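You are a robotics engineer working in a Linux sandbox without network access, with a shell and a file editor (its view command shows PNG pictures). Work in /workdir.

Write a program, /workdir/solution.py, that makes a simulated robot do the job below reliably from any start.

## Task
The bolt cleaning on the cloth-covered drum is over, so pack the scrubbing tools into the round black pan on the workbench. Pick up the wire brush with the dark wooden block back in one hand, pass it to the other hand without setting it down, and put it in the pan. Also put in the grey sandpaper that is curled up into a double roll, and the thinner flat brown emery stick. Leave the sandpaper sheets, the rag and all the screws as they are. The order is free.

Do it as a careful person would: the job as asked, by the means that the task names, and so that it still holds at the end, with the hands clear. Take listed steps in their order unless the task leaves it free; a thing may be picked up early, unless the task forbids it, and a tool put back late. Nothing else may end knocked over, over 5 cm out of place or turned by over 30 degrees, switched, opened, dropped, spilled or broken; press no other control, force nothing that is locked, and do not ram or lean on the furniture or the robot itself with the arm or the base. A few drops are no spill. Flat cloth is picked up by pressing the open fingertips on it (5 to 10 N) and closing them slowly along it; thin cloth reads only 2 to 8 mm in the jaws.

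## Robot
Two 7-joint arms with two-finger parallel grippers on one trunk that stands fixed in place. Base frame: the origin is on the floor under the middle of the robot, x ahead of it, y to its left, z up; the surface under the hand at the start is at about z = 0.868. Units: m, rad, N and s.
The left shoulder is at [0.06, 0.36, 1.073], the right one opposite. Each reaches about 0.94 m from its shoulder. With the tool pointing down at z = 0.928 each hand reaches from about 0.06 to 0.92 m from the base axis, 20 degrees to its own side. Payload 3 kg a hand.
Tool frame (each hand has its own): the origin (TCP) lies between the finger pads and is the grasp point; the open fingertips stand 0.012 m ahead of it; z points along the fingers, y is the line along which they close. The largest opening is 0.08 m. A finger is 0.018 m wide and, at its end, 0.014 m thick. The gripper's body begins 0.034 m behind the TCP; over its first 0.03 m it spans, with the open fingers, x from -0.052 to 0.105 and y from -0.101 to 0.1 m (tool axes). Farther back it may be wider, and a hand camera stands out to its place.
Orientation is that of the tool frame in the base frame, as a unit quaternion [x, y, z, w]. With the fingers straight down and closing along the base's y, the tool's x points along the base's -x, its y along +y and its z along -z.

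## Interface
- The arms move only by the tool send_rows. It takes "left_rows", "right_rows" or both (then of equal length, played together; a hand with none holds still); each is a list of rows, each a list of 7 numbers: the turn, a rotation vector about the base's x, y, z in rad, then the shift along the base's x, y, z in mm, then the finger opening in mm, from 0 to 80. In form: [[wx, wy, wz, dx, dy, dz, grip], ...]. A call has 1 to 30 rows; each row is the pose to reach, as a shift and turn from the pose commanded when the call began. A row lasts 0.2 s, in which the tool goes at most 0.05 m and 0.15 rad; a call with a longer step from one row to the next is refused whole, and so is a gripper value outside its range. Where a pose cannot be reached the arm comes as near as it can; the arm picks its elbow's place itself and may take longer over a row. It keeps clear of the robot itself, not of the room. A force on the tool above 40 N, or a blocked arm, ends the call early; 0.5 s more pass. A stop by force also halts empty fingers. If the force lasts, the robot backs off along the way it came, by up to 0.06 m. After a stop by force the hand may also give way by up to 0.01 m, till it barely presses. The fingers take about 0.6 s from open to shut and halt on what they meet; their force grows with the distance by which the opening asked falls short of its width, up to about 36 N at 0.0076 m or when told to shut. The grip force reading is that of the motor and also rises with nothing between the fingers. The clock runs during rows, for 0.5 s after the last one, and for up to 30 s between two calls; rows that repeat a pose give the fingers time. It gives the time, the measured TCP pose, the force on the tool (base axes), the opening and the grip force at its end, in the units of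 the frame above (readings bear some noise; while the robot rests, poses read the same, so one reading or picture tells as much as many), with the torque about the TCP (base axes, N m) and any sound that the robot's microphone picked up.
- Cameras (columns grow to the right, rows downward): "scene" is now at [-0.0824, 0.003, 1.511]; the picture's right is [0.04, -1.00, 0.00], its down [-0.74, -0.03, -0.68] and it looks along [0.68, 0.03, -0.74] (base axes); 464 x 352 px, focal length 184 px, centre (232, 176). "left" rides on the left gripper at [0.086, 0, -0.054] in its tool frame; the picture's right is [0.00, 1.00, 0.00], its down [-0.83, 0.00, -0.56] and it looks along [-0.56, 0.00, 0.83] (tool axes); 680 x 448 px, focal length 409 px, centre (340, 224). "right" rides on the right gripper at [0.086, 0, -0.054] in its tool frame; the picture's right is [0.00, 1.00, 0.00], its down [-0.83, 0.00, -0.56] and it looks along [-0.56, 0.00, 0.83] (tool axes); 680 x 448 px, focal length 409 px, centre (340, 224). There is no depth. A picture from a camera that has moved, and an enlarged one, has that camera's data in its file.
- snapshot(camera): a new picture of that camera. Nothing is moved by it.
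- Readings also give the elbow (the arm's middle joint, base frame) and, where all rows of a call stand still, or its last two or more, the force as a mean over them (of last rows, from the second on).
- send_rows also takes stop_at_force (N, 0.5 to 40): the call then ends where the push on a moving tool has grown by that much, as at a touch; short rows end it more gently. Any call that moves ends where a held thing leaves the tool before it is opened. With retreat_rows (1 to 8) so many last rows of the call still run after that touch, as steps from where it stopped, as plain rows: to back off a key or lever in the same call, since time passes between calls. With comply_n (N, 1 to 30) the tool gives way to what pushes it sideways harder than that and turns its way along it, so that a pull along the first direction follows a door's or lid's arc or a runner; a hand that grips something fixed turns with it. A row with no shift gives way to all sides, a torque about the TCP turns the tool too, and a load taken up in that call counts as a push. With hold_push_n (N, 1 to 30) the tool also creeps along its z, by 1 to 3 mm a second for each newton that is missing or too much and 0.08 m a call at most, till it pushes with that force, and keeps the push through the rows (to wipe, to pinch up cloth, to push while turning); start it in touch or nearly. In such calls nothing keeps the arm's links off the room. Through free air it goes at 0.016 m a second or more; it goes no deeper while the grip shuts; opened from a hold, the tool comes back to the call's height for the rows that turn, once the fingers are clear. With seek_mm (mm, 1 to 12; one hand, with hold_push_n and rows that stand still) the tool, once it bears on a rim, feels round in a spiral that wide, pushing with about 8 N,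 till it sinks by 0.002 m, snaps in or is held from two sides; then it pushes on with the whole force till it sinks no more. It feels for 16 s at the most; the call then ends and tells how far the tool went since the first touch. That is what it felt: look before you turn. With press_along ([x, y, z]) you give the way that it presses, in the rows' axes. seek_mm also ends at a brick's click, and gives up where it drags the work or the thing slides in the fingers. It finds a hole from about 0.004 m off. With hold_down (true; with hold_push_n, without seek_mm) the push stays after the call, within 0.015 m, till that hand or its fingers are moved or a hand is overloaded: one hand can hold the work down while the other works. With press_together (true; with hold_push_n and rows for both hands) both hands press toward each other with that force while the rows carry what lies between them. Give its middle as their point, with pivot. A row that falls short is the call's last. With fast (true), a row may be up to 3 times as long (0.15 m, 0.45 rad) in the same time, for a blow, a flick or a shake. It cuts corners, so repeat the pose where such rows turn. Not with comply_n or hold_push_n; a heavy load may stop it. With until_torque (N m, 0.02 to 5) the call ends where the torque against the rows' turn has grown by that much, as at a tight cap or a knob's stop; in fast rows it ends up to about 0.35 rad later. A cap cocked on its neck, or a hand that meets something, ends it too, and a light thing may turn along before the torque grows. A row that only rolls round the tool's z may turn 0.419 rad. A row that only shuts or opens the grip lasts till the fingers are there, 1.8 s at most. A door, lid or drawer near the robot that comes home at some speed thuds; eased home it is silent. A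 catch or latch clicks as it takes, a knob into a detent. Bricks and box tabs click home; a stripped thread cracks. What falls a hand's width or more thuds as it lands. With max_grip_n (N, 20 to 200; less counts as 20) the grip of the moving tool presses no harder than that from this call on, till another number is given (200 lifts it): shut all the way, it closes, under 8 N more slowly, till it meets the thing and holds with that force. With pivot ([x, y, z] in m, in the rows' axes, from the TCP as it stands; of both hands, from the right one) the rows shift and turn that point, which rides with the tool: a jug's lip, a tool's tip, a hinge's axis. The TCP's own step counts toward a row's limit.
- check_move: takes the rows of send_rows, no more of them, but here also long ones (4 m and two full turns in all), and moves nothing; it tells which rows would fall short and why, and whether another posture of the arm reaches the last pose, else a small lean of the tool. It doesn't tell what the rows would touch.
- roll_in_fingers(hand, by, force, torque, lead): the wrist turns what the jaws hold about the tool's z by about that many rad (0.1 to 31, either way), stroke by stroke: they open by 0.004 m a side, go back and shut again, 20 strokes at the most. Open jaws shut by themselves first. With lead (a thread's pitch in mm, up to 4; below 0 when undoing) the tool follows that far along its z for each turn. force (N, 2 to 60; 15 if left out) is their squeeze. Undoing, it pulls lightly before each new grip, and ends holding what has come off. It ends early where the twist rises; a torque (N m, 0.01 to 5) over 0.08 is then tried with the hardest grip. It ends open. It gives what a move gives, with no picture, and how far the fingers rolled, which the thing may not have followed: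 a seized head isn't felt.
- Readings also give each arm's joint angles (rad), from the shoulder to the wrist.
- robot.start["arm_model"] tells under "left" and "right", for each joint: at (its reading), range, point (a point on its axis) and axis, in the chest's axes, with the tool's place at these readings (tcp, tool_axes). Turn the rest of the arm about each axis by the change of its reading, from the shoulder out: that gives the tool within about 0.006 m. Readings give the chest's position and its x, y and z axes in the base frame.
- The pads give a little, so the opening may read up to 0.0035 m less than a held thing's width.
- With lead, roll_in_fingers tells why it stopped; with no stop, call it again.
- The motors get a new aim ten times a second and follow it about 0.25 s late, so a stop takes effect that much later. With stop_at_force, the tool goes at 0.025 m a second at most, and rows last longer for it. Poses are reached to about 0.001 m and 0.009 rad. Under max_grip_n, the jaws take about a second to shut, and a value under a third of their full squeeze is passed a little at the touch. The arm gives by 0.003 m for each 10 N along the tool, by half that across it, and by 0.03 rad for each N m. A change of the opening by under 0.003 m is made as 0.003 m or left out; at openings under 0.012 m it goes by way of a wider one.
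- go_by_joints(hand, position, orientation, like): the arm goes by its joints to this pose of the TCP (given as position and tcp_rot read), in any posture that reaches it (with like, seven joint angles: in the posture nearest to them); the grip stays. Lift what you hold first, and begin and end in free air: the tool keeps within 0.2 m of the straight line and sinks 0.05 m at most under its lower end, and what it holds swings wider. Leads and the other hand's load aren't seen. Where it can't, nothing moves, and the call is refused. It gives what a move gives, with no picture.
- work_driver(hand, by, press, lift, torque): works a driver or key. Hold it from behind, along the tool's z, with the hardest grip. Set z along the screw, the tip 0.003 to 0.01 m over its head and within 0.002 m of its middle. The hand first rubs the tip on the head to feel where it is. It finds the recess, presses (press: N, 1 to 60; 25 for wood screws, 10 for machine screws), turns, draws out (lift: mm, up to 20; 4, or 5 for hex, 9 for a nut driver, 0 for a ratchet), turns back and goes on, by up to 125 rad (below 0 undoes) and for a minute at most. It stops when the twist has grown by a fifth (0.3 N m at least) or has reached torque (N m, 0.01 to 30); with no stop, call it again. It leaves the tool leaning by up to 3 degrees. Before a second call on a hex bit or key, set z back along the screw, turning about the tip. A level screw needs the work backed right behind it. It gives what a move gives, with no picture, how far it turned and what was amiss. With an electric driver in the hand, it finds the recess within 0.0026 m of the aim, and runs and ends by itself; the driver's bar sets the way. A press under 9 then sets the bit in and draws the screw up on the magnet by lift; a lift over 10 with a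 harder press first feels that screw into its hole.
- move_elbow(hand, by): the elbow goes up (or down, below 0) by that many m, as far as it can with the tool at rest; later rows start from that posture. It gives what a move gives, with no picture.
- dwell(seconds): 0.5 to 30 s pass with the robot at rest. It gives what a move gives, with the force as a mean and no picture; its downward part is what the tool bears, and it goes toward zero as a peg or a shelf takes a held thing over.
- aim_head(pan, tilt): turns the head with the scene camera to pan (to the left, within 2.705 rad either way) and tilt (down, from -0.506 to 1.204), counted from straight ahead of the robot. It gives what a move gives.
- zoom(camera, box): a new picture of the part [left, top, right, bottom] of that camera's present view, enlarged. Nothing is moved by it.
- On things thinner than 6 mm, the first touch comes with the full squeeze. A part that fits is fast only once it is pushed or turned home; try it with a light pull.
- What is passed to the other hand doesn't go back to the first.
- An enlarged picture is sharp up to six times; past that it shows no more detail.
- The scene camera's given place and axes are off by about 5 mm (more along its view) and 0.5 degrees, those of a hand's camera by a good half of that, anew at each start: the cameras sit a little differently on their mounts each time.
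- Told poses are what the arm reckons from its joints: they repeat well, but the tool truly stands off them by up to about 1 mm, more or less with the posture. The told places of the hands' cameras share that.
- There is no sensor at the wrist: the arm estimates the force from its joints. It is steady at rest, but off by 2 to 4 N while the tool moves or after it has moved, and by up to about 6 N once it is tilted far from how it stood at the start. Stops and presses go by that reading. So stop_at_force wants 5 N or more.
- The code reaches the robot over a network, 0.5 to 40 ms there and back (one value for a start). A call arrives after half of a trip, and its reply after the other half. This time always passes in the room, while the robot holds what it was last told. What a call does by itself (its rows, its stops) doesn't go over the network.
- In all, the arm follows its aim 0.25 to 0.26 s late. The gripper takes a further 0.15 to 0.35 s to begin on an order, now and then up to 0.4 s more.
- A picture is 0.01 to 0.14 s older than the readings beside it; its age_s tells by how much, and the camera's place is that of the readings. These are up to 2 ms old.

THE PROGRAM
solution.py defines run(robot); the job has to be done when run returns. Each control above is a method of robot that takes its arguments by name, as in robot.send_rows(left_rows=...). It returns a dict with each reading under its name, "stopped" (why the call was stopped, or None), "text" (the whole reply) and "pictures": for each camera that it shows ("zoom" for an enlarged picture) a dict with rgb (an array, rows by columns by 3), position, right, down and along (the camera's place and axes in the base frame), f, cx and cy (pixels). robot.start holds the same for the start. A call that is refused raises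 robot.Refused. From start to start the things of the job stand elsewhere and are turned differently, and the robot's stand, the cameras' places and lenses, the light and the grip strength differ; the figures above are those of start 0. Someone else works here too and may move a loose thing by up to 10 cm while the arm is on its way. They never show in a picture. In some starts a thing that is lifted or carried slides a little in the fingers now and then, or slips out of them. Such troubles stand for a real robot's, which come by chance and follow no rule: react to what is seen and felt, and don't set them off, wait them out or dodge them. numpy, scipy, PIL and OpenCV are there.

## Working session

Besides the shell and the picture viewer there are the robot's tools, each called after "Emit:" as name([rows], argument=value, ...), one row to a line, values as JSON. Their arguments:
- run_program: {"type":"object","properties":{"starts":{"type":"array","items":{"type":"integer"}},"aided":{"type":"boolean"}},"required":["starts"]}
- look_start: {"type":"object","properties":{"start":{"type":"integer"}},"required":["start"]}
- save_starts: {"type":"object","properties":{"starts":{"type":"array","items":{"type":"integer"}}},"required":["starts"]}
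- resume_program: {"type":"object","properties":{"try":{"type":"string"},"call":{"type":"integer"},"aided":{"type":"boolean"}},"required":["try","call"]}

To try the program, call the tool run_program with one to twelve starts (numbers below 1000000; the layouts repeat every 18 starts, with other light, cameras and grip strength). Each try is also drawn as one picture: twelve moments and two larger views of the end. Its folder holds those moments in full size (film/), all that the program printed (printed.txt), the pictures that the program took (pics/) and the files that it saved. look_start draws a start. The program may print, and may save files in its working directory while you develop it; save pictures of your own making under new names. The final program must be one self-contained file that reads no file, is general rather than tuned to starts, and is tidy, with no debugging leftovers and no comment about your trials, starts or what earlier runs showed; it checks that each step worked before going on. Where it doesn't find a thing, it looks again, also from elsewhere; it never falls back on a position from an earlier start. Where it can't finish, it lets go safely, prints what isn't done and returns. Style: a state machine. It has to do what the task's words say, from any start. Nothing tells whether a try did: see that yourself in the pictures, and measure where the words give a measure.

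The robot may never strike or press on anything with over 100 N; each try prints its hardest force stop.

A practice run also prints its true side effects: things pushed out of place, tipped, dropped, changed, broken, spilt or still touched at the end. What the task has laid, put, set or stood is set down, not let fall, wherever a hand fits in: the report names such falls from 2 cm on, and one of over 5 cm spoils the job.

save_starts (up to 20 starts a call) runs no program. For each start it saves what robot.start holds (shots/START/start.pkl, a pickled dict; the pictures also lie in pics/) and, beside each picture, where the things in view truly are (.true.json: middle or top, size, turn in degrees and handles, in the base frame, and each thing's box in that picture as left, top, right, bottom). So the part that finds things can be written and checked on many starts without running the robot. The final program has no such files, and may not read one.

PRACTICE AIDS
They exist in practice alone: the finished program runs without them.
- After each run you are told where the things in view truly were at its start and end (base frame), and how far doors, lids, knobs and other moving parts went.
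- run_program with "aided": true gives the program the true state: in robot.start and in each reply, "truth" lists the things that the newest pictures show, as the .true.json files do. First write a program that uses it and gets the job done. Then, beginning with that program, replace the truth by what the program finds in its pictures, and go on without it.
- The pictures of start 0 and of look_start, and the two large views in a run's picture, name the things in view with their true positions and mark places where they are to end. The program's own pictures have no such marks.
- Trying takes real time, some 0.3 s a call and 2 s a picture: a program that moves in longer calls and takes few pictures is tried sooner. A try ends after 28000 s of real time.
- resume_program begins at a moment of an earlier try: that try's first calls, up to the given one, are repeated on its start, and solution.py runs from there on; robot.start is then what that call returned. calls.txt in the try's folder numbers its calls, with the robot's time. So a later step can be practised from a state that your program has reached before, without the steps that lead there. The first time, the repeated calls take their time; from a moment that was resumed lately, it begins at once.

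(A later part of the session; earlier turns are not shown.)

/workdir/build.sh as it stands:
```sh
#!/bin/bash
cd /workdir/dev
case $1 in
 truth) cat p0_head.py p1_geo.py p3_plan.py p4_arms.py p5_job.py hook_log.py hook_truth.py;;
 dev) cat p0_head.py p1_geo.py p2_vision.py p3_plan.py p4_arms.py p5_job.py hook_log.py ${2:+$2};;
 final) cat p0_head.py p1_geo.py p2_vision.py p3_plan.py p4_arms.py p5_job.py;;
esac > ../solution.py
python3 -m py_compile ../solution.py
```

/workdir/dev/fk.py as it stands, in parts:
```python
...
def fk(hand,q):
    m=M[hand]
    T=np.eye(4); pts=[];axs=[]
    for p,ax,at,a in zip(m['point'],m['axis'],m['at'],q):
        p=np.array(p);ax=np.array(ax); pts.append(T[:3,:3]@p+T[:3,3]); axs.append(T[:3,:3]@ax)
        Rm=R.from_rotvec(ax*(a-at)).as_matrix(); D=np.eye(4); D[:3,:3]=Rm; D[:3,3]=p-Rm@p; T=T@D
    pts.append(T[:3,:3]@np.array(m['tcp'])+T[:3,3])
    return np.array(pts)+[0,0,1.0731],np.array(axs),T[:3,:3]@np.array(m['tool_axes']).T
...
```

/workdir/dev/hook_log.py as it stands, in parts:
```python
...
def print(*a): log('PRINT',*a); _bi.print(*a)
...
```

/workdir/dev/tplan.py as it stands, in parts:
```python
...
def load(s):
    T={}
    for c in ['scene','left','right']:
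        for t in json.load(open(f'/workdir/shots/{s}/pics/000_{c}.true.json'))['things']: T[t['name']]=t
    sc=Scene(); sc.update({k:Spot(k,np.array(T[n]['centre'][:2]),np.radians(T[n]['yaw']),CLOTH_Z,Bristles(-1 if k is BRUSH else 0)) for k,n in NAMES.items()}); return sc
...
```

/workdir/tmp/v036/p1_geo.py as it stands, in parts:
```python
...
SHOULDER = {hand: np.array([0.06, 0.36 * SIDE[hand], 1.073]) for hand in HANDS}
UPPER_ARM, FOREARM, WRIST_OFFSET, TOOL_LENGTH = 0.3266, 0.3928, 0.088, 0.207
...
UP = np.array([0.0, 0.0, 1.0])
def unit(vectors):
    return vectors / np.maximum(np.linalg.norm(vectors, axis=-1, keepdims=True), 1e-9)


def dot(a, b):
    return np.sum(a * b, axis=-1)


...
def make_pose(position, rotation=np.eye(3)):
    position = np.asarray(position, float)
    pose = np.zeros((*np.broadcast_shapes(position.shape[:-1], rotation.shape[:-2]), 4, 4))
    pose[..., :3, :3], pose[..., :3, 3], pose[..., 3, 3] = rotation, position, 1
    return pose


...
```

```bash
cd /workdir && ./build.sh dev && cat dev/fk.py dev/elb.py | head -120
```

```text
import pickle,numpy as np
from scipy.spatial.transform import Rotation as R
st=pickle.load(open('/workdir/shots/3/start.pkl','rb'))
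M=st['arm_model']
def fk(hand,q):
    m=M[hand]
    T=np.eye(4); pts=[];axs=[]
    for p,ax,at,a in zip(m['point'],m['axis'],m['at'],q):
        p=np.array(p);ax=np.array(ax); pts.append(T[:3,:3]@p+T[:3,3]); axs.append(T[:3,:3]@ax)
        Rm=R.from_rotvec(ax*(a-at)).as_matrix(); D=np.eye(4); D[:3,:3]=Rm; D[:3,3]=p-Rm@p; T=T@D
    pts.append(T[:3,:3]@np.array(m['tcp'])+T[:3,3])
    return np.array(pts)+[0,0,1.0731],np.array(axs),T[:3,:3]@np.array(m['tool_axes']).T
if __name__=='__main__':
    for q in ([-1.4, -0.1, 1.1, 1.9, 0.1, 1.3, -0.4],[-1.3,0.4,1.2,1.9,0.6,1.3,-0.4],[-0.8, 0.6, 0.8, 1.8, 1.2, 1.4, -0.7]):
        print(np.round(fk('left',q)[0],3))
import re,glob,numpy as np,sys
sys.path.insert(0,'/workdir/dev')
from fk import fk
B=np.array([[x,y,z] for x,y,z in ((0,.1,-.04),(0,-.1,-.04),(.105,0,-.05),(0,.05,.012),(0,-.05,.012))])
for f in sorted(sum([glob.glob(f'/workdir/runs/{a}*/log.txt') for a in sys.argv[1:]],[])):
  out=[]
  for hand in ('left','right'):
    rows=[];st='';low=[];n=0
    for l in open(f):
        if l.startswith('STATE'): st=l.split()[1]
        m=re.match(r'\s+#(\d+) t[\d.]+ '+hand[0]+r' n\d+ \[.*?\] q \[(.*?)\]',l)
        if m:
            q=np.array(m[2].split(','),float); P=fk(hand,q)[0]; rows.append((abs(P[3,1]),P[3,0],st,q,P[4]))
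        m=re.search(r'go_by_joints '+hand+r' \[.*?\] \[(.*?)\] -> \[(.*?)\]',l)
        if m:
            a,b=(np.array(x.split(','),float) for x in m.groups()); zs=[];n+=1
            for t in np.linspace(0,1,11):
                P,_,R=fk(hand,a+t*(b-a)); zs.append((P[-1]+B@R.T)[:,2].min()); rows.append((abs(P[3,1]),P[3,0],'gbj',a+t*(b-a),P[4]))
            low.append(min(zs))
    b=max(rows,key=lambda r:r[0]); c=max(rows,key=lambda r:abs(r[3][2]))
    out.append('%s elbow %.2f,%.2f %s j3 %.1f %s wristy %.2f gbj %d low %.3f'%(hand[0],b[1],b[0],b[2],c[3][2],c[2],max(abs(r[4][1]) for r in rows),n,min(low+[9])))
  print(f.split('/')[-2],int(f.split('start')[1].split('/')[0])%18,' | '.join(out))
```

Emit:
run_program(starts=[1016], aided=true)

```text
start 1016: the program ran to its end; ended at 247 s after 139 calls; force stops 0; side effects: none; picture: runs/038_start1016/film.png
truly, at the start (base frame, m): wire brush middle [0.677, -0.347, 0.893], turned 2.0 degrees; black drain pan middle [0.766, -0.031, 0.901], turned -167.0 degrees; curled sandpaper roll middle [0.519, -0.227, 0.877], turned -143.0 degrees; rolled emery stick middle [0.665, -0.236, 0.874], turned 176.0 degrees; pan head screw middle [0.379, -0.496, 0.88], turned 29.0 degrees; hex bolt middle [0.448, -0.483, 0.873], turned -178.0 degrees; red trim screw middle [0.367, -0.458, 0.873], turned 107.0 degrees; long bolt middle [0.386, -0.482, 0.873], turned 37.0 degrees; flange bolt middle [0.363, -0.474, 0.876], turned 59.0 degrees; flange bolt middle [0.428, -0.5, 0.873], turned -98.0 degrees; hex bolt middle [0.472, -0.472, 0.872], turned 36.0 degrees; long bolt middle [0.463, -0.477, 0.872], turned -152.0 degrees; pan head screw middle [0.38, -0.484, 0.872], turned 47.0 degrees; flange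 bolt middle [0.434, -0.53, 0.877], turned 33.0 degrees; pan head screw middle [0.459, -0.505, 0.875], turned 96.0 degrees; flange bolt middle [0.401, -0.504, 0.873], turned 129.0 degrees
truly, at the end (base frame, m): wire brush middle [0.688, -0.346, 0.893], turned -177.0 degrees; black drain pan middle [0.766, -0.031, 0.901], turned -167.0 degrees; curled sandpaper roll middle [0.781, -0.075, 0.884], turned 17.0 degrees; rolled emery stick middle [0.781, -0.088, 0.877], turned -164.0 degrees; polish tin lid middle [0.669, 0.335, 0.889], turned 87.0 degrees; polish tin middle [0.669, 0.335, 0.878], turned 87.0 degrees; long bolt middle [0.656, -0.573, 0.874], turned 22.0 degrees; tan sandpaper strip middle [0.709, -0.548, 0.869], its own corners [[0.747, -0.548, 0.872], [0.742, -0.518, 0.869], [0.667, -0.547, 0.869], [0.678, -0.578, 0.869]], 100% lying open; steel wash pan middle [0.747, 0.466, 0.898], turned 87.0 degrees; grey sandpaper strip middle [0.699, -0.524, 0.869], its own corners [[0.759, -0.53, 0.873], [0.736, -0.482, 0.869], [0.639, -0.521, 0.869], [0.661, -0.564, 0.869]], 100% lying open; square screw tub middle [0.557, -0.58, 0.898], turned 92.0 degrees; worn grey sandpaper middle [0.613, -0.451, 0.869], its own corners [[0.685, -0.456, 0.869], [0.663, -0.393, 0.869], [0.547, -0.449, 0.869], [0.557, -0.504, 0.869]], 100% lying open; grease tin lid middle [0.646, 0.211, 0.889], turned 87.0 degrees; grease tin middle [0.646, 0.211, 0.878], turned 87.0 degrees; grey polishing rag middle [0.562, -0.397, 0.881], its own corners [[0.573, -0.457, 0.871], [0.619, -0.381, 0.869], [0.512, -0.377, 0.873], [0.529, -0.435, 0.878]], 100% lying open; nylon chain guide middle [0.749, 0.193, 0.877], turned 167.0 degrees
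show: the left hand fell short of its aim
show: the left hand fell short of its aim
show: the left hand fell short of its aim
show: the left hand fell short of its aim
show: the left hand fell short of its aim
show: the left hand fell short of its aim
show: the left hand fell short of its aim
show: the left hand fell short of its aim
show: the left hand fell short of its aim
show: the left hand fell short of its aim
show: the left hand fell short of its aim
show: the left hand fell short of its aim
The emery stick is in the pan.
The sandpaper roll is in the pan.
Not done: the wire brush is not in the pan.
Not done: the wire brush was not passed to the other hand.
```

```bash
cd /workdir && grep -n "STATE SHOW" runs/038_start1016/log.txt | head -3; awk '/STATE GRASP wire/{f=1} f' runs/038_start1016/log.txt | grep -v "match\|inhand" | cut -c1-420 | head -75
```

```text
158:STATE SHOW wire brush
167:STATE SHOW wire brush
178:STATE SHOW wire brush
STATE GRASP wire brush
   grasp right [ 0.6971 -0.347   0.906 ] along 14 pitch -0 sign 1 open 74 cost 1.8 lean 0 head 0.0
  #48 t86.5 r n12 [0.6965, -0.348, 0.9113] q [0.4, 0.5, -0.4, 1.9, 0.2, 0.8, -3.3] F [-0.4, 3.0, -0.7] gap 0.0741 0.1 
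  #49 t87.6 r n3 [0.6967, -0.347, 0.9063] q [0.4, 0.5, -0.4, 1.9, 0.2, 0.8, -3.3] F [-0.2, 3.1, -1.8] gap 0.0741 0.1 
  #50 t89.4 r n1 [0.6966, -0.3468, 0.9063] q [0.4, 0.5, -0.4, 1.9, 0.2, 0.8, -3.3] F [-0.6, 3.0, -1.7] gap 0.0517 27.9 
  #51 t90.3 r n2 [0.6966, -0.3468, 0.9063] q [0.4, 0.5, -0.4, 1.9, 0.2, 0.8, -3.3] F [-0.6, 3.1, -1.7] gap 0.0517 27.6 
STATE LIFT wire brush
  #52 t91.6 r n4 [0.6973, -0.3472, 0.9354] q [0.4, 0.4, -0.4, 1.9, 0.2, 0.9, -3.3] F [-1.4, 0.5, -3.8] gap 0.0517 27.8 
  #53 t92.5 r n2 [0.6966, -0.347, 0.9832] q [0.4, 0.4, -0.4, 1.8, 0.2, 1.0, -3.3] F [-0.6, -0.4, -3.9] gap 0.0517 27.8 
STATE SHOW wire brush
  #54 t97.7 l n24 [0.3985, -0.0753, 1.0699] q [0.4, -0.2, 0.5, 2.5, 2.9, 0.7, -1.3] F [1.0, -0.3, -2.3] gap 0.0799 0.0 
  #54 t97.7 r n24 [0.5019, -0.2572, 1.0765] q [0.6, -0.3, -0.4, 2.4, -0.1, 1.1, -0.2] F [-0.1, 1.3, -3.0] gap 0.0517 27.8 
      TEXT ['left hand out of reach, approached as far as the arm can: row 23 (row 23: joint 5 at its end (1 is at the shoulder); short by 0.02 m and 0.052 rad)']
PRINT show: the left hand fell short of its aim
STATE RECOVER wire brush
  #55 t99.0 l n3 [0.3691, -0.023, 1.0772] q [0.4, -0.4, 0.4, 2.7, 2.8, 0.7, -1.2] F [0.9, -1.6, -2.3] gap 0.0799 0.0 
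STATE SHOW wire brush
  #56 t100.1 l n4 [0.3731, -0.0546, 1.0731] q [-0.1, -0.5, 1.0, 2.7, 2.9, 0.9, -1.0] F [1.8, -0.4, -2.7] gap 0.0799 0.1 
  #56 t100.1 r n4 [0.5017, -0.2576, 1.0757] q [0.6, -0.3, -0.4, 2.4, -0.1, 1.1, -0.2] F [-2.1, 2.6, -2.3] gap 0.0517 27.5 
      TEXT ['left hand out of reach, approached as far as the arm can: row 2 (row 2: joint 5 at its end (1 is at the shoulder); short by 0.013 m and 0.035 rad)']
PRINT show: the left hand fell short of its aim
STATE RECOVER wire brush
  #57 t101.2 l n3 [0.3443, -0.0021, 1.0778] q [0.1, -0.7, 0.9, 2.9, 2.8, 0.9, -0.8] F [1.7, -1.3, -2.6] gap 0.0799 0.1 
  #58 t102.9 move_elbow left 0 [0.07, -0.71, 0.88, 2.87, 2.81, 0.88, -0.85] -> [0.68, -0.48, 0.19, 2.83, 2.82, 0.74, -1.28] None []
STATE SHOW wire brush
  #59 t104.3 l n5 [0.3534, -0.0285, 1.0743] q [0.2, -0.5, 0.7, 2.8, 2.9, 0.8, -1.1] F [1.9, -0.1, -2.3] gap 0.0799 0.0 
  #59 t104.3 r n5 [0.5016, -0.2573, 1.0757] q [0.6, -0.3, -0.4, 2.4, -0.1, 1.1, -0.2] F [-1.1, 3.7, -4.1] gap 0.0517 27.6 
      TEXT ['left hand out of reach, approached as far as the arm can: row 2 (row 2: joint 5 at its end (1 is at the shoulder); short by 0.018 m and 0.017 rad)']
PRINT show: the left hand fell short of its aim
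STATE RECOVER wire brush
  #60 t105.4 l n3 [0.3236, 0.0241, 1.0795] q [0.3, -0.7, 0.6, 3.0, 2.8, 0.8, -0.9] F [1.6, -1.7, -2.9] gap 0.0799 0.0 
  #61 t106.8 move_elbow left 0 [0.31, -0.73, 0.64, 2.96, 2.79, 0.83, -0.93] -> [0.71, -0.61, 0.17, 2.93, 2.8, 0.74, -1.24] None []
STATE PUT_BACK wire brush
  #62 t111.4 go_by_joints left [0.68 0.38 1.16] [0.71, -0.61, 0.17, 2.93, 2.8, 0.74, -1.24] -> [0.0, 0.19, -0.04, 1.6, 0.0, 1.35, -0.03] None []
  #63 t113.7 r n9 [0.6698, -0.3479, 0.9905] q [0.4, 0.3, -0.5, 1.9, 0.2, 1.0, -0.1] F [-1.1, 3.3, -2.1] gap 0.0513 27.7 
  #64 t117.6 r n17 [0.6694, -0.3486, 0.9064] q [0.4, 0.4, -0.4, 2.0, 0.3, 0.8, -0.2] F [-0.9, 1.2, -0.7] gap 0.0513 27.2 
   CLOTH top 0.89
  #65 t118.7 r n1 [0.6694, -0.3486, 0.9064] q [0.4, 0.4, -0.4, 2.0, 0.3, 0.8, -0.2] F [-1.0, 1.2, -1.3] gap 0.0656 0.0 
  #66 t120.0 r n4 [0.6692, -0.3478, 0.9828] q [0.5, 0.3, -0.5, 1.9, 0.2, 0.9, -0.2] F [-1.1, 3.1, -1.0] gap 0.0656 0.1 
STATE CHOOSE wire brush
  #67 t121.2 r n3 [0.6694, -0.3481, 1.0332] q [0.5, 0.2, -0.5, 1.9, 0.1, 1.0, -0.1] F [-1.1, 1.9, -2.1] gap 0.0656 0.0 
  #68 t123.9 go_by_joints right [ 0.68 -0.56  1.16] [0.46, 0.24, -0.48, 1.88, 0.13, 1.05, -0.12] -> [-0.3, 0.3, -0.01, 1.46, 0.0, 1.39, -0.32] None []
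STATE APPROACH wire brush
  #69 t125.8 r n6 [0.71, -0.3467, 1.0444] q [-0.0, 0.6, 0.1, 1.2, -0.1, 1.7, 0.0] F [0.5, 0.6, -2.7] gap 0.0796 0.1 
  #70 PIC v15_APPROACH_r
    SEE wire brush [ 0.6848 -0.3474] yaw -177 b -1 err [-3.  1.]
  #71 t128.8 r n4 [0.6709, -0.3488, 0.9664] q [-0.1, 0.3, 0.1, 1.9, -0.0, 0.9, -0.0] F [0.3, 1.2, 0.6] gap 0.0734 0.0 
  #72 PIC v16_APPROACH_r
    SEE wire brush [ 0.6859 -0.3464] yaw -177 b -1 err [-2.  2.]
STATE GRASP wire brush
   grasp right [ 0.6719 -0.3472  0.906 ] along 14 pitch -0 sign 1 open 74 cost 1.7 lean 0 head 0.0
  #73 t132.4 r n12 [0.6712, -0.3478, 0.9113] q [-0.1, 0.4, 0.1, 2.0, -0.0, 0.8, -0.0] F [-0.7, 1.6, -1.5] gap 0.0734 0.0 
  #74 t133.5 r n3 [0.6714, -0.3477, 0.9061] q [-0.1, 0.4, 0.1, 2.0, -0.0, 0.8, -0.0] F [-1.2, 1.7, -2.5] gap 0.0734 0.0 
  #75 t135.1 r n1 [0.6714, -0.3479, 0.9061] q [-0.1, 0.4, 0.1, 2.0, -0.0, 0.8, 0.0] F [-1.5, 1.7, -2.7] gap 0.0517 27.7 
  #76 t136.1 r n2 [0.6714, -0.3479, 0.9061] q [-0.1, 0.4, 0.1, 2.0, -0.0, 0.8, 0.0] F [-1.6, 1.6, -2.6] gap 0.0517 28.0 
STATE LIFT wire brush
  #77 t137.4 r n4 [0.6715, -0.3477, 0.9363] q [-0.1, 0.3, 0.1, 2.0, -0.0, 0.8, -0.0] F [-1.2, 1.8, -3.6] gap 0.0517 27.9 
   CLOTH top 0.886
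  #78 t138.3 r n2 [0.6715, -0.3473, 0.9828] q [-0.1, 0.3, 0.1, 1.9, -0.0, 0.9, -0.0] F [-1.6, 1.5, -3.7] gap 0.0517 28.1 
STATE SHOW wire brush
  #79 t143.4 l n24 [0.3989, -0.0734, 1.0695] q [0.3, -0.2, 0.6, 2.6, 2.9, 0.7, -1.3] F [1.3, -1.6, -2.5] gap 0.0799 0.1 
  #79 t143.4 r n24 [0.5019, -0.2574, 1.0755] q [0.0, -0.3, 0.2, 2.4, 0.1, 1.1, -0.3] F [0.1, 1.8, -2.5] gap 0.0517 27.9 
      TEXT ['left hand out of reach, approached as far as the arm can: row 23 (row 23: joint 5 at its end (1 is at the shoulder); short by 0.02 m and 0.052 rad)']
PRINT show: the left hand fell short of its aim
STATE RECOVER wire brush
  #80 t144.6 l n3 [0.3691, -0.0215, 1.0764] q [0.3, -0.4, 0.5, 2.7, 2.8, 0.7, -1.2] F [1.7, -2.2, -3.1] gap 0.0799 0.0 
STATE SHOW wire brush
  #81 t145.8 l n4 [0.3717, -0.0456, 1.0732] q [-0.1, -0.5, 1.0, 2.7, 2.9, 0.9, -1.0] F [2.2, -1.5, -2.4] gap 0.0799 0.0 
  #81 t145.8 r n4 [0.5019, -0.2569, 1.076] q [0.0, -0.3, 0.2, 2.4, 0.1, 1.1, -0.3] F [0.5, 1.8, -2.9] gap 0.0517 27.8 
      TEXT ['left hand out of reach, approached as far as the arm can: row 2 (row 2: joint 5 at its end (1 is at the shoulder); short by 0.02 m and 0.035 rad)']
PRINT show: the left hand fell short of its aim
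STATE RECOVER wire brush
  #82 t146.9 l n3 [0.3415, 0.0056, 1.078] q [0.1, -0.7, 0.8, 2.9, 2.8, 0.9, -0.9] F [2.0, -1.9, -2.0] gap 0.0799 0.0 
  #83 t148.1 move_elbow left 0 [0.1, -0.72, 0.85, 2.88, 2.8, 0.86, -0.86] -> [0.44, -0.56, 0.46, 2.86, 2.81, 0.78, -1.13] None []
STATE SHOW wire brush
```

```bash
cd /workdir && cat > dev/jl.py <<'EOF'
import re,glob,sys,pickle,numpy as np
st=pickle.load(open('/workdir/shots/3/start.pkl','rb'))
M=st['arm_model']
for h in ('left','right'):
    print(h,np.round(M[h]['range'],3).tolist()); print(np.round(M[h]['axis'],2).tolist(), np.round(M[h]['at'],2))
out=[]
for f in sorted(sum([glob.glob(f'/workdir/runs/{a}*/log.txt') for a in sys.argv[1:]],[])):
    s='';worst={}
    for l in open(f):
        if l.startswith('STATE'): s=l.split()[1]
        m=re.match(r'\s+#(\d+) t[\d.]+ (\w) n\d+ (\[.*?\]) q \[(.*?)\]',l)
        if m and s in('SHOW','PASS'):
            h={'l':'left','r':'right'}[m[2]]; q=np.array(m[4].split(','),float); r=np.array(M[h]['range'])
            sp=np.minimum(q-r[:,0],r[:,1]-q); j=sp.argmin()
            if sp[j]<worst.get(h,(9,))[0]: worst[h]=(round(sp[j],2),int(j+1),s,m[3],q.tolist())
    n=int(f.split('start')[1].split('/')[0])
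    for h,w in worst.items(): out.append((w[0],n%18,f.split('/')[-2],h,*w[1:]))
out.sort()
for o in out[:45]: print(*o)
print(len(out))
EOF
python3 dev/jl.py 02 03
```

```text
left [[-2.862, 2.862], [-1.728, 1.728], [-2.862, 2.862], [0.105, 3.037], [-2.862, 2.862], [-0.576, 3.124], [-3.648, 2.077]]
[[0.0, 0.0, -1.0], [0.12, 0.99, 0.0], [0.01, -0.0, -1.0], [0.16, 0.99, 0.0], [-0.96, 0.16, 0.24], [0.16, 0.99, 0.0], [0.0, 0.0, 1.0]] [ 0.12 -0.01  0.04  1.83  0.    1.33  0.16]
right [[-2.862, 2.862], [-1.728, 1.728], [-2.862, 2.862], [0.105, 3.037], [-2.862, 2.862], [-0.576, 3.124], [-3.648, 2.077]]
[[0.0, 0.0, 1.0], [-0.13, 0.99, 0.0], [-0.32, -0.04, 0.95], [-0.28, 0.96, -0.05], [0.94, 0.26, -0.24], [-0.27, 0.96, -0.0], [-0.0, -0.0, -1.0]] [ 0.13 -0.33  0.16  2.14  0.05  1.33  0.27]
-0.04 8 033_start368 left 5 SHOW [0.4064, -0.0709, 1.0656] [0.7, -0.1, 0.1, 2.6, 2.9, 0.8, -1.4]
-0.04 8 038_start1016 left 5 SHOW [0.3985, -0.0753, 1.0699] [0.4, -0.2, 0.5, 2.5, 2.9, 0.7, -1.3]
0.06 1 035_start397 left 5 PASS [0.5083, -0.128, 1.0626] [0.4, 0.2, 0.3, 2.2, 2.8, 0.8, -1.4]
0.06 9 033_start369 left 5 SHOW [0.4306, -0.0516, 1.0632] [0.5, -0.1, 0.3, 2.6, 2.8, 0.9, -1.3]
0.06 9 035_start387 left 5 SHOW [0.4306, -0.0522, 1.0627] [0.5, -0.1, 0.3, 2.6, 2.8, 0.9, -1.3]
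0.06 12 033_start372 left 5 SHOW [0.418, -0.0311, 1.0626] [0.5, -0.2, 0.3, 2.7, 2.8, 1.0, -1.3]
0.16 8 030_start350 left 5 SHOW [0.4367, -0.0349, 1.063] [0.5, -0.1, 0.3, 2.6, 2.7, 1.0, -1.3]
0.16 12 031_start354 left 5 PASS [0.5592, -0.1146, 1.0631] [0.5, 0.2, 0.2, 2.1, 2.7, 0.8, -1.3]
0.16 17 033_start377 left 5 SHOW [0.4484, -0.0456, 1.0636] [0.5, -0.1, 0.3, 2.6, 2.7, 0.9, -1.3]
0.26 16 033_start376 left 5 SHOW [0.4714, -0.0138, 1.0627] [0.4, -0.1, 0.2, 2.6, 2.6, 1.0, -1.2]
0.26 17 024_start323 left 5 SHOW [0.4736, 0.0032, 1.0623] [0.9, -0.1, -0.3, 2.6, 2.6, 1.0, -1.3]
0.26 17 030_start341 left 5 SHOW [0.4684, 0.0061, 1.0637] [0.4, -0.2, 0.2, 2.6, 2.6, 1.0, -1.2]
0.26 17 032_start359 left 5 SHOW [0.4671, 0.0044, 1.0631] [0.4, -0.2, 0.2, 2.6, 2.6, 1.0, -1.2]
0.3 10 024_start316 left 4 SHOW [0.7057, -0.0808, 1.0756] [0.7, 1.1, -0.3, 0.4, 0.3, 1.7, 0.5]
0.44 8 024_start314 left 4 SHOW [0.4658, 0.0194, 1.0637] [0.5, -0.1, -0.1, 2.6, 2.1, 1.2, -1.0]
0.54 1 023_start307 left 4 SHOW [0.529, 0.1065, 1.0627] [0.2, 0.0, -0.0, 2.5, 1.8, 1.4, -0.9]
0.54 1 026_start325 left 4 SHOW [0.5283, 0.1069, 1.0626] [0.1, 0.0, 0.1, 2.5, 1.8, 1.4, -0.9]
0.54 8 026_start332 left 4 SHOW [0.4891, 0.0187, 1.0631] [0.6, -0.0, -0.2, 2.5, 2.0, 1.2, -1.0]
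0.54 9 024_start315 left 4 SHOW [0.5178, 0.0737, 1.0636] [-0.0, -0.0, 0.3, 2.5, 1.9, 1.3, -1.0]
0.54 12 022_start300 left 4 SHOW [0.5125, 0.1256, 1.0633] [0.2, -0.0, -0.0, 2.5, 1.8, 1.4, -0.9]
0.54 12 024_start318 left 4 SHOW [0.5103, 0.1029, 1.0624] [0.0, -0.0, 0.1, 2.5, 1.8, 1.4, -1.0]
0.54 17 023_start305 left 4 SHOW [0.5108, 0.0418, 1.0626] [0.6, 0.0, -0.3, 2.5, 2.0, 1.3, -1.0]
0.6 5 023_start311 left 4 SHOW [0.7341, -0.0114, 1.0767] [0.6, 0.9, -0.2, 0.7, 0.2, 1.5, 0.5]
0.62 8 030_start350 right 6 PASS [0.6257, -0.3649, 1.0627] [0.0, 0.8, -0.6, 1.3, 1.3, 2.5, -0.8]
0.62 17 024_start323 right 6 PASS [0.6634, -0.3259, 1.0626] [0.1, 1.0, -0.6, 1.2, 1.5, 2.5, -0.7]
0.64 1 032_start361 left 4 SHOW [0.5549, 0.0913, 1.0631] [0.0, 0.1, 0.2, 2.4, 1.8, 1.3, -0.9]
0.64 6 024_start312 left 4 SHOW [0.5469, 0.1076, 1.063] [-0.1, 0.1, 0.2, 2.4, 1.8, 1.4, -0.9]
0.64 6 026_start330 left 4 SHOW [0.546, 0.109, 1.0636] [0.0, 0.1, 0.1, 2.4, 1.8, 1.4, -0.9]
0.64 8 038_start1016 right 4 SHOW [0.5018, -0.2569, 1.076] [0.0, -0.3, 0.2, 2.4, 0.1, 1.1, -0.3]
0.64 16 022_start304 left 4 SHOW [0.5325, 0.0831, 1.0626] [0.0, 0.0, 0.2, 2.4, 1.9, 1.3, -0.9]
0.64 16 024_start322 left 4 SHOW [0.5318, 0.0819, 1.0634] [0.1, 0.0, 0.1, 2.4, 1.9, 1.3, -0.9]
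0.64 16 031_start358 left 4 SHOW [0.5408, 0.0749, 1.0625] [0.1, 0.1, 0.2, 2.4, 1.9, 1.3, -0.9]
0.7 5 034_start383 left 4 SHOW [0.7176, -0.028, 1.0768] [0.6, 0.8, -0.1, 0.8, 0.1, 1.5, 0.5]
0.72 17 032_start359 right 6 PASS [0.6576, -0.3227, 1.063] [-0.0, 0.9, -0.4, 1.2, 1.3, 2.4, -0.7]
0.74 8 024_start314 right 4 PASS [0.5303, -0.1772, 1.0628] [1.8, -0.8, -1.7, 2.3, 0.9, 1.1, -0.6]
0.74 8 033_start368 right 4 SHOW [0.5227, -0.2321, 1.0755] [0.1, -0.2, 0.2, 2.3, 0.0, 1.1, -0.3]
0.75 1 025_start325 right 7 SHOW [0.741, -0.2387, 0.9875] [0.2, 0.5, 0.0, 1.6, -0.0, 1.1, -2.9]
0.8 7 035_start385 left 4 SHOW [0.6722, -0.0431, 1.0758] [0.5, 0.8, 0.2, 0.9, -0.0, 1.6, 0.8]
0.8 13 035_start391 left 4 SHOW [0.6603, -0.1066, 1.0756] [0.7, 0.8, -0.1, 0.9, 0.1, 1.5, 0.6]
0.8 15 035_start393 left 4 SHOW [0.6781, -0.0044, 1.0767] [0.5, 0.7, -0.0, 0.9, 0.2, 1.6, 0.8]
0.82 9 033_start369 right 6 PASS [0.6199, -0.3795, 1.0624] [-0.4, 0.8, 0.0, 1.3, 1.0, 2.3, -0.7]
0.82 9 035_start387 right 6 PASS [0.6209, -0.3816, 1.0631] [-0.4, 0.8, 0.0, 1.3, 1.0, 2.3, -0.7]
0.82 12 033_start372 right 6 PASS [0.6079, -0.36, 1.0633] [-0.3, 0.7, -0.0, 1.4, 1.0, 2.3, -0.8]
0.82 17 023_start305 right 6 PASS [0.5765, -0.3332, 1.0629] [0.5, 0.6, -1.0, 1.9, 1.5, 2.3, -0.9]
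0.82 17 030_start341 right 6 PASS [0.6588, -0.3241, 1.0635] [-0.2, 0.8, -0.1, 1.2, 1.2, 2.3, -0.7]
148
```

```bash
cd /workdir && grep -h "out of reach" runs/02*/log.txt runs/03[0-5]*/log.txt | sed -e 's/row [0-9]*//g; s/short by.*//' | sort | uniq -c | sort -rn | cut -c1-220 | head -20; for f in runs/02*/log.txt runs/03[0-5]*/log.txt; do awk -v f=$f '/^STATE/{s=$2" "$3" "$4} /out of reach/{print f, s, substr($0,index($0,"(row"),140)}' $f; done | cut -c1-230 | head -50
```

```text
      1       TEXT ['left hand out of reach, approached as far as the arm can:  (: the arm would meet the other arm; 
      1       TEXT ['left hand out of reach, approached as far as the arm can:  (: joint 5 at its end (1 is at the shoulder); 
      1       TEXT ["right hand out of reach, approached as far as the arm can:  (: the arm can't take that pose from this posture; 
runs/032_start365/log.txt RECOVER wire brush (row 1: the arm can't take that pose from this posture; short by 0.0 m and 0.07 rad)"]
runs/033_start368/log.txt SHOW wire brush (row 22: joint 5 at its end (1 is at the shoulder); short by 0.014 m and 0.035 rad)']
runs/035_start385/log.txt FIND_PAN wire brush (row 7: the arm would meet the other arm; short by 0.02 m and 0.0 rad)']
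```

```bash
cd /workdir && cat > dev/j5.py <<'EOF'
import re,glob,sys,pickle,numpy as np
sys.path.insert(0,'/workdir/dev')
from fk import fk
src=''.join(open(f'/workdir/dev/{n}.py').read() for n in ('p0_head','p1_geo'))
exec(src)
def roll(hand, poses):
    x, z = poses[..., :3, 0], poses[..., :3, 2]
    flange = poses[..., :3, 3] - TOOL_LENGTH * z - SHOULDER[hand]
    forearm = flange
    for _ in range(3):
        outward = unit(forearm - dot(forearm, z)[..., None] * z)
        wrist = flange - WRIST_OFFSET * outward
        stretch, line = np.linalg.norm(wrist, axis=-1), unit(wrist)
        cosine = (stretch ** 2 + FOREARM ** 2 - UPPER_ARM ** 2) / (2 * stretch * FOREARM)
        droop = 0.7 * np.arccos(np.clip(cosine, -1, 1))[..., None]
        forearm = line * np.cos(droop) - unit(UP - line[..., 2:] * line) * np.sin(droop)
    return np.arccos(dot(unit(np.cross(UP,line)),unit(np.cross(forearm,z)))),np.arccos(dot(forearm,z)),stretch
rows=[]
for f in sorted(sum([glob.glob(f'/workdir/runs/{a}*/log.txt') for a in sys.argv[1:]],[])):
    s=''
    for l in open(f):
        if l.startswith('STATE'): s=l.split()[1]
        m=re.match(r'\s+#(\d+) t[\d.]+ (\w) n\d+ \[(.*?)\] q \[(.*?)\]',l)
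        if m:
            h={'l':'left','r':'right'}[m[2]]; q=np.array(m[4].split(','),float); P,_,R=fk(h,q)
            T=make_pose(np.array(m[3].split(','),float),R)
            r,b,st=roll(h,T)
            rows.append((abs(q[4]),r,q[5],b,st,abs(R[2,2])<0.3,np.degrees(np.arctan2(R[1,2],R[0,2])),*T[:2,3],f.split('/')[-2],s,h))
A=np.array([r[:7] for r in rows],float)
lev=A[:,5]>0
for lo in np.arange(0,3.2,0.2):
    for name,sel in (('level',lev),('down',~lev)):
        k=sel&(A[:,1]>=lo)&(A[:,1]<lo+0.2)
        if k.any(): print(name,'model %.1f n %4d  true min %.1f med %.1f max %.1f | bend model min %.2f true min %.1f'%(lo,k.sum(),A[k,0].min(),np.median(A[k,0]),A[k,0].max(),A[k,3].min(),A[k,2].min()))
seen=set()
for r in sorted(rows,key=lambda r:-r[0]):
    if (r[9],r[10]) not in seen and r[0]>2.05:
        seen.add((r[9],r[10])); print(*[('%.2f'%v if isinstance(v,float) else v) for v in r])
EOF
python3 dev/j5.py 02 03
```

```text
down model 0.0 n 3964  true min 0.0 med 0.1 max 0.8 | bend model min 0.54 true min 0.2
down model 0.2 n  899  true min 0.0 med 0.3 max 0.8 | bend model min 0.65 true min 0.3
down model 0.4 n  152  true min 0.0 med 0.6 max 0.9 | bend model min 0.80 true min 0.4
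down model 0.6 n   10  true min 0.5 med 0.6 max 0.7 | bend model min 1.11 true min 0.9
down model 0.8 n    6  true min 0.6 med 0.9 max 0.9 | bend model min 1.25 true min 1.0
level model 1.0 n    6  true min 0.6 med 0.8 max 1.0 | bend model min 2.16 true min 1.5
level model 1.2 n   79  true min 1.0 med 1.2 max 1.5 | bend model min 1.86 true min 1.7
down model 1.2 n    8  true min 1.2 med 1.3 max 1.4 | bend model min 1.20 true min 1.1
level model 1.4 n  218  true min 0.9 med 1.5 max 1.7 | bend model min 1.37 true min 1.1
level model 1.6 n  346  true min 1.2 med 1.6 max 2.1 | bend model min 0.66 true min 0.7
level model 1.8 n   40  true min 1.8 med 2.0 max 2.2 | bend model min 0.44 true min 0.6
level model 2.0 n   36  true min 2.1 med 2.3 max 2.4 | bend model min 0.56 true min 0.8
level model 2.2 n    6  true min 2.3 med 2.5 max 2.7 | bend model min 0.46 true min 0.8
level model 2.4 n    8  true min 2.5 med 2.6 max 2.8 | bend model min 0.32 true min 0.8
level model 2.6 n   14  true min 2.7 med 2.8 max 2.8 | bend model min 0.21 true min 0.7
level model 2.8 n   10  true min 2.8 med 2.8 max 2.9 | bend model min 0.23 true min 0.7
level model 3.0 n   12  true min 2.8 med 2.9 max 2.9 | bend model min 0.21 true min 0.7
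2.90 3.07 0.80 0.22 0.37 True -55.72 0.41 -0.07 033_start368 SHOW left
2.90 2.97 0.70 0.31 0.36 True -59.57 0.40 -0.08 038_start1016 SHOW left
2.80 2.67 0.90 0.41 0.35 True -60.90 0.43 -0.05 033_start369 SHOW left
2.80 2.64 1.00 0.55 0.32 True -61.98 0.42 -0.03 033_start372 SHOW left
2.80 2.67 0.90 0.41 0.35 True -60.90 0.43 -0.05 035_start387 SHOW left
2.80 2.92 0.80 0.35 0.46 True -53.84 0.51 -0.13 035_start397 PASS left
2.80 2.91 0.70 0.23 0.31 True -55.84 0.37 -0.02 038_start1016 RECOVER left
2.70 2.41 1.00 0.63 0.33 True -66.86 0.44 -0.03 030_start350 SHOW left
2.70 2.60 0.80 0.51 0.48 True -57.68 0.56 -0.11 031_start354 PASS left
2.70 2.38 0.90 0.48 0.35 True -65.25 0.45 -0.05 033_start377 SHOW left
2.70 2.61 1.00 0.67 0.32 True -61.30 0.44 -0.02 035_start397 SHOW left
2.60 2.45 1.00 0.61 0.33 True -60.17 0.47 0.00 024_start323 SHOW left
2.60 2.50 1.00 0.69 0.33 True -60.12 0.47 0.01 030_start341 SHOW left
2.60 2.51 1.00 0.69 0.33 True -60.12 0.47 0.00 032_start359 SHOW left
2.60 2.49 1.00 0.56 0.35 True -60.03 0.47 -0.01 033_start376 SHOW left
2.50 2.33 1.00 0.60 0.32 True -58.76 0.48 0.04 031_start354 SHOW left
2.40 2.04 0.90 0.68 0.49 True -77.70 0.53 -0.16 033_start368 PASS left
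2.40 2.24 0.80 0.46 0.25 True -61.61 0.41 0.06 033_start372 RECOVER left
2.40 2.11 0.80 0.62 0.53 True -68.45 0.62 -0.13 033_start376 PASS left
2.40 2.19 0.90 0.61 0.45 True -66.28 0.56 -0.07 033_start377 PASS left
2.30 2.03 1.10 0.92 0.53 True -78.48 0.62 -0.12 024_start323 PASS left
2.30 2.12 0.90 0.73 0.52 True -74.96 0.58 -0.16 030_start350 PASS left
2.30 2.11 0.90 0.60 0.49 True -70.07 0.56 -0.12 033_start369 PASS left
2.30 2.23 0.90 0.66 0.49 True -69.64 0.56 -0.13 035_start387 PASS left
2.20 2.03 0.90 0.74 0.52 True -73.03 0.61 -0.12 032_start359 PASS left
2.20 1.88 0.60 0.44 0.53 True -73.67 0.54 -0.21 033_start368 RECOVER left
2.10 1.99 1.20 0.95 0.33 True -76.52 0.47 0.02 024_start314 SHOW left
2.10 1.93 1.10 0.99 0.47 True -84.21 0.55 -0.10 030_start341 PASS left
2.10 1.98 1.00 0.93 0.49 True -80.28 0.58 -0.10 031_start358 PASS left
2.10 1.91 1.10 1.00 0.49 True -84.21 0.57 -0.09 033_start372 PASS left
```

```bash
cd /workdir && cat dev/tplan.py | head -40; cat dev/ed.py; ls shots | tr '\n' ' '; python3 - <<'EOF'
import json,glob
for f in sorted(glob.glob('/workdir/shots/8/pics/*.true.json')):
    t=json.load(open(f)); print(f,[x['name'] for x in (t if isinstance(t,list) else t.get('things',t))][:60])
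EOF
```

```text
import json,time,sys
exec(''.join(open(f'/workdir/dev/{n}.py').read() for n in ('p0_head','p1_geo','p3_plan')))
NAMES={ROLL:'curled sandpaper roll',STICK:'rolled emery stick',BRUSH:'wire brush',PAN:'black drain pan'}
def load(s):
    T={}
    for c in ['scene','left','right']:
        for t in json.load(open(f'/workdir/shots/{s}/pics/000_{c}.true.json'))['things']: T[t['name']]=t
    sc=Scene(); sc.update({k:Spot(k,np.array(T[n]['centre'][:2]),np.radians(T[n]['yaw']),CLOTH_Z,Bristles(-1 if k is BRUSH else 0)) for k,n in NAMES.items()}); return sc
def sim(sc,order=KINDS):
    out=[];tot=0
    for k in order:
        g=plan_grasp(sc.spots[k],sc,HANDS,k is BRUSH)
        if g is None: out.append(f'{k.name[:5]} NONE'); continue
        h=g.hold; rel=np.linalg.inv(sc.spots[k].pose)@g.pose
        skew=np.degrees(wrap(np.arctan2(rel[1,1],rel[0,1])-np.pi/2,np.pi))
        s=f'{h.hand[0]} a{h.sign*h.along*1000:+.0f} p{np.degrees(h.pitch):.0f} sk{skew:.0f} l{np.degrees(np.arcsin(g.pose[2,1])):.0f}'.replace('-0','0')
        if k is BRUSH: h,_=plan_receiving(h,sc,{})
        del sc.spots[k]
        pl=plan_placing(h,sc,g.pose if k is not BRUSH else make_pose([0.6,0,1],tool_rotation(0.))); T=pl.pose@h.pose
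        s+=f' turn{turning_cost(h.hand,g.pose,pl.pose)*1.5:.1f} fall{(T[2,3]-PAN_FLOOR_Z-k.height/2)*1000:.0f} c{g.cost:.0f}'; tot+=g.cost
        sc.spots[k]=Spot(k,T[:2,3],np.arctan2(T[1,0],T[0,0]),PAN_FLOOR_Z,h.bristles)
        out.append(s)
    return tot,' | '.join(out)
if __name__=='__main__':
    for s in range(18):
        t=time.time(); a=sim(load(s),(STICK,ROLL,BRUSH)); t=time.time()-t; print(s,a[1],'%.0f vs %.0f'%(a[0],sim(load(s),(ROLL,STICK,BRUSH))[0]),f'{t:.1f}s')
def sub(path, pairs):
    s=open(path).read()
    for a,b in pairs:
        assert s.count(a)==1,(path,s.count(a),a[:60])
        s=s.replace(a,b)
    open(path,'w').write(s)
def between(path,a,b,new):
    s=open(path).read(); i=s.index(a); j=s.index(b,i) if b else len(s)
    open(path,'w').write(s[:i]+new+s[j:])
0 1 10 11 12 13 14 15 16 17 2 200 201 202 203 204 205 206 207 208 209 210 211 212 213 214 215 216 217 218 219 220 221 222 223 224 225 226 227 228 229 230 231 232 233 234 235 236 237 238 239 3 4 5 6 7 8 9 /workdir/shots/8/pics/000_left.true.json ['wire brush', 'black drain pan', 'curled sandpaper roll', 'rolled emery stick', 'orange fine sandpaper', 'grey polishing rag', 'hex bolt', 'printed cover cloth', 'flange bolt', 'long bolt', 'threaded rod', 'hex bolt', 'cast alloy bracket', 'pan head screw', 'pan head screw', 'flange bolt']
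/workdir/shots/8/pics/000_right.true.json ['wire brush', 'black drain pan', 'curled sandpaper roll', 'rolled emery stick', 'orange fine sandpaper', 'grey polishing rag', 'hex bolt', 'printed cover cloth', 'flange bolt', 'long bolt', 'threaded rod', 'hex bolt', 'cast alloy bracket', 'pan head screw', 'pan head screw', 'flange bolt']
/workdir/shots/8/pics/000_scene.true.json ['wire brush', 'black drain pan', 'curled sandpaper roll', 'rolled emery stick', 'orange fine sandpaper', 'grey polishing rag', 'hex bolt', 'printed cover cloth', 'flange bolt', 'long bolt', 'threaded rod', 'hex bolt', 'cast alloy bracket', 'pan head screw', 'pan head screw', 'flange bolt']
```

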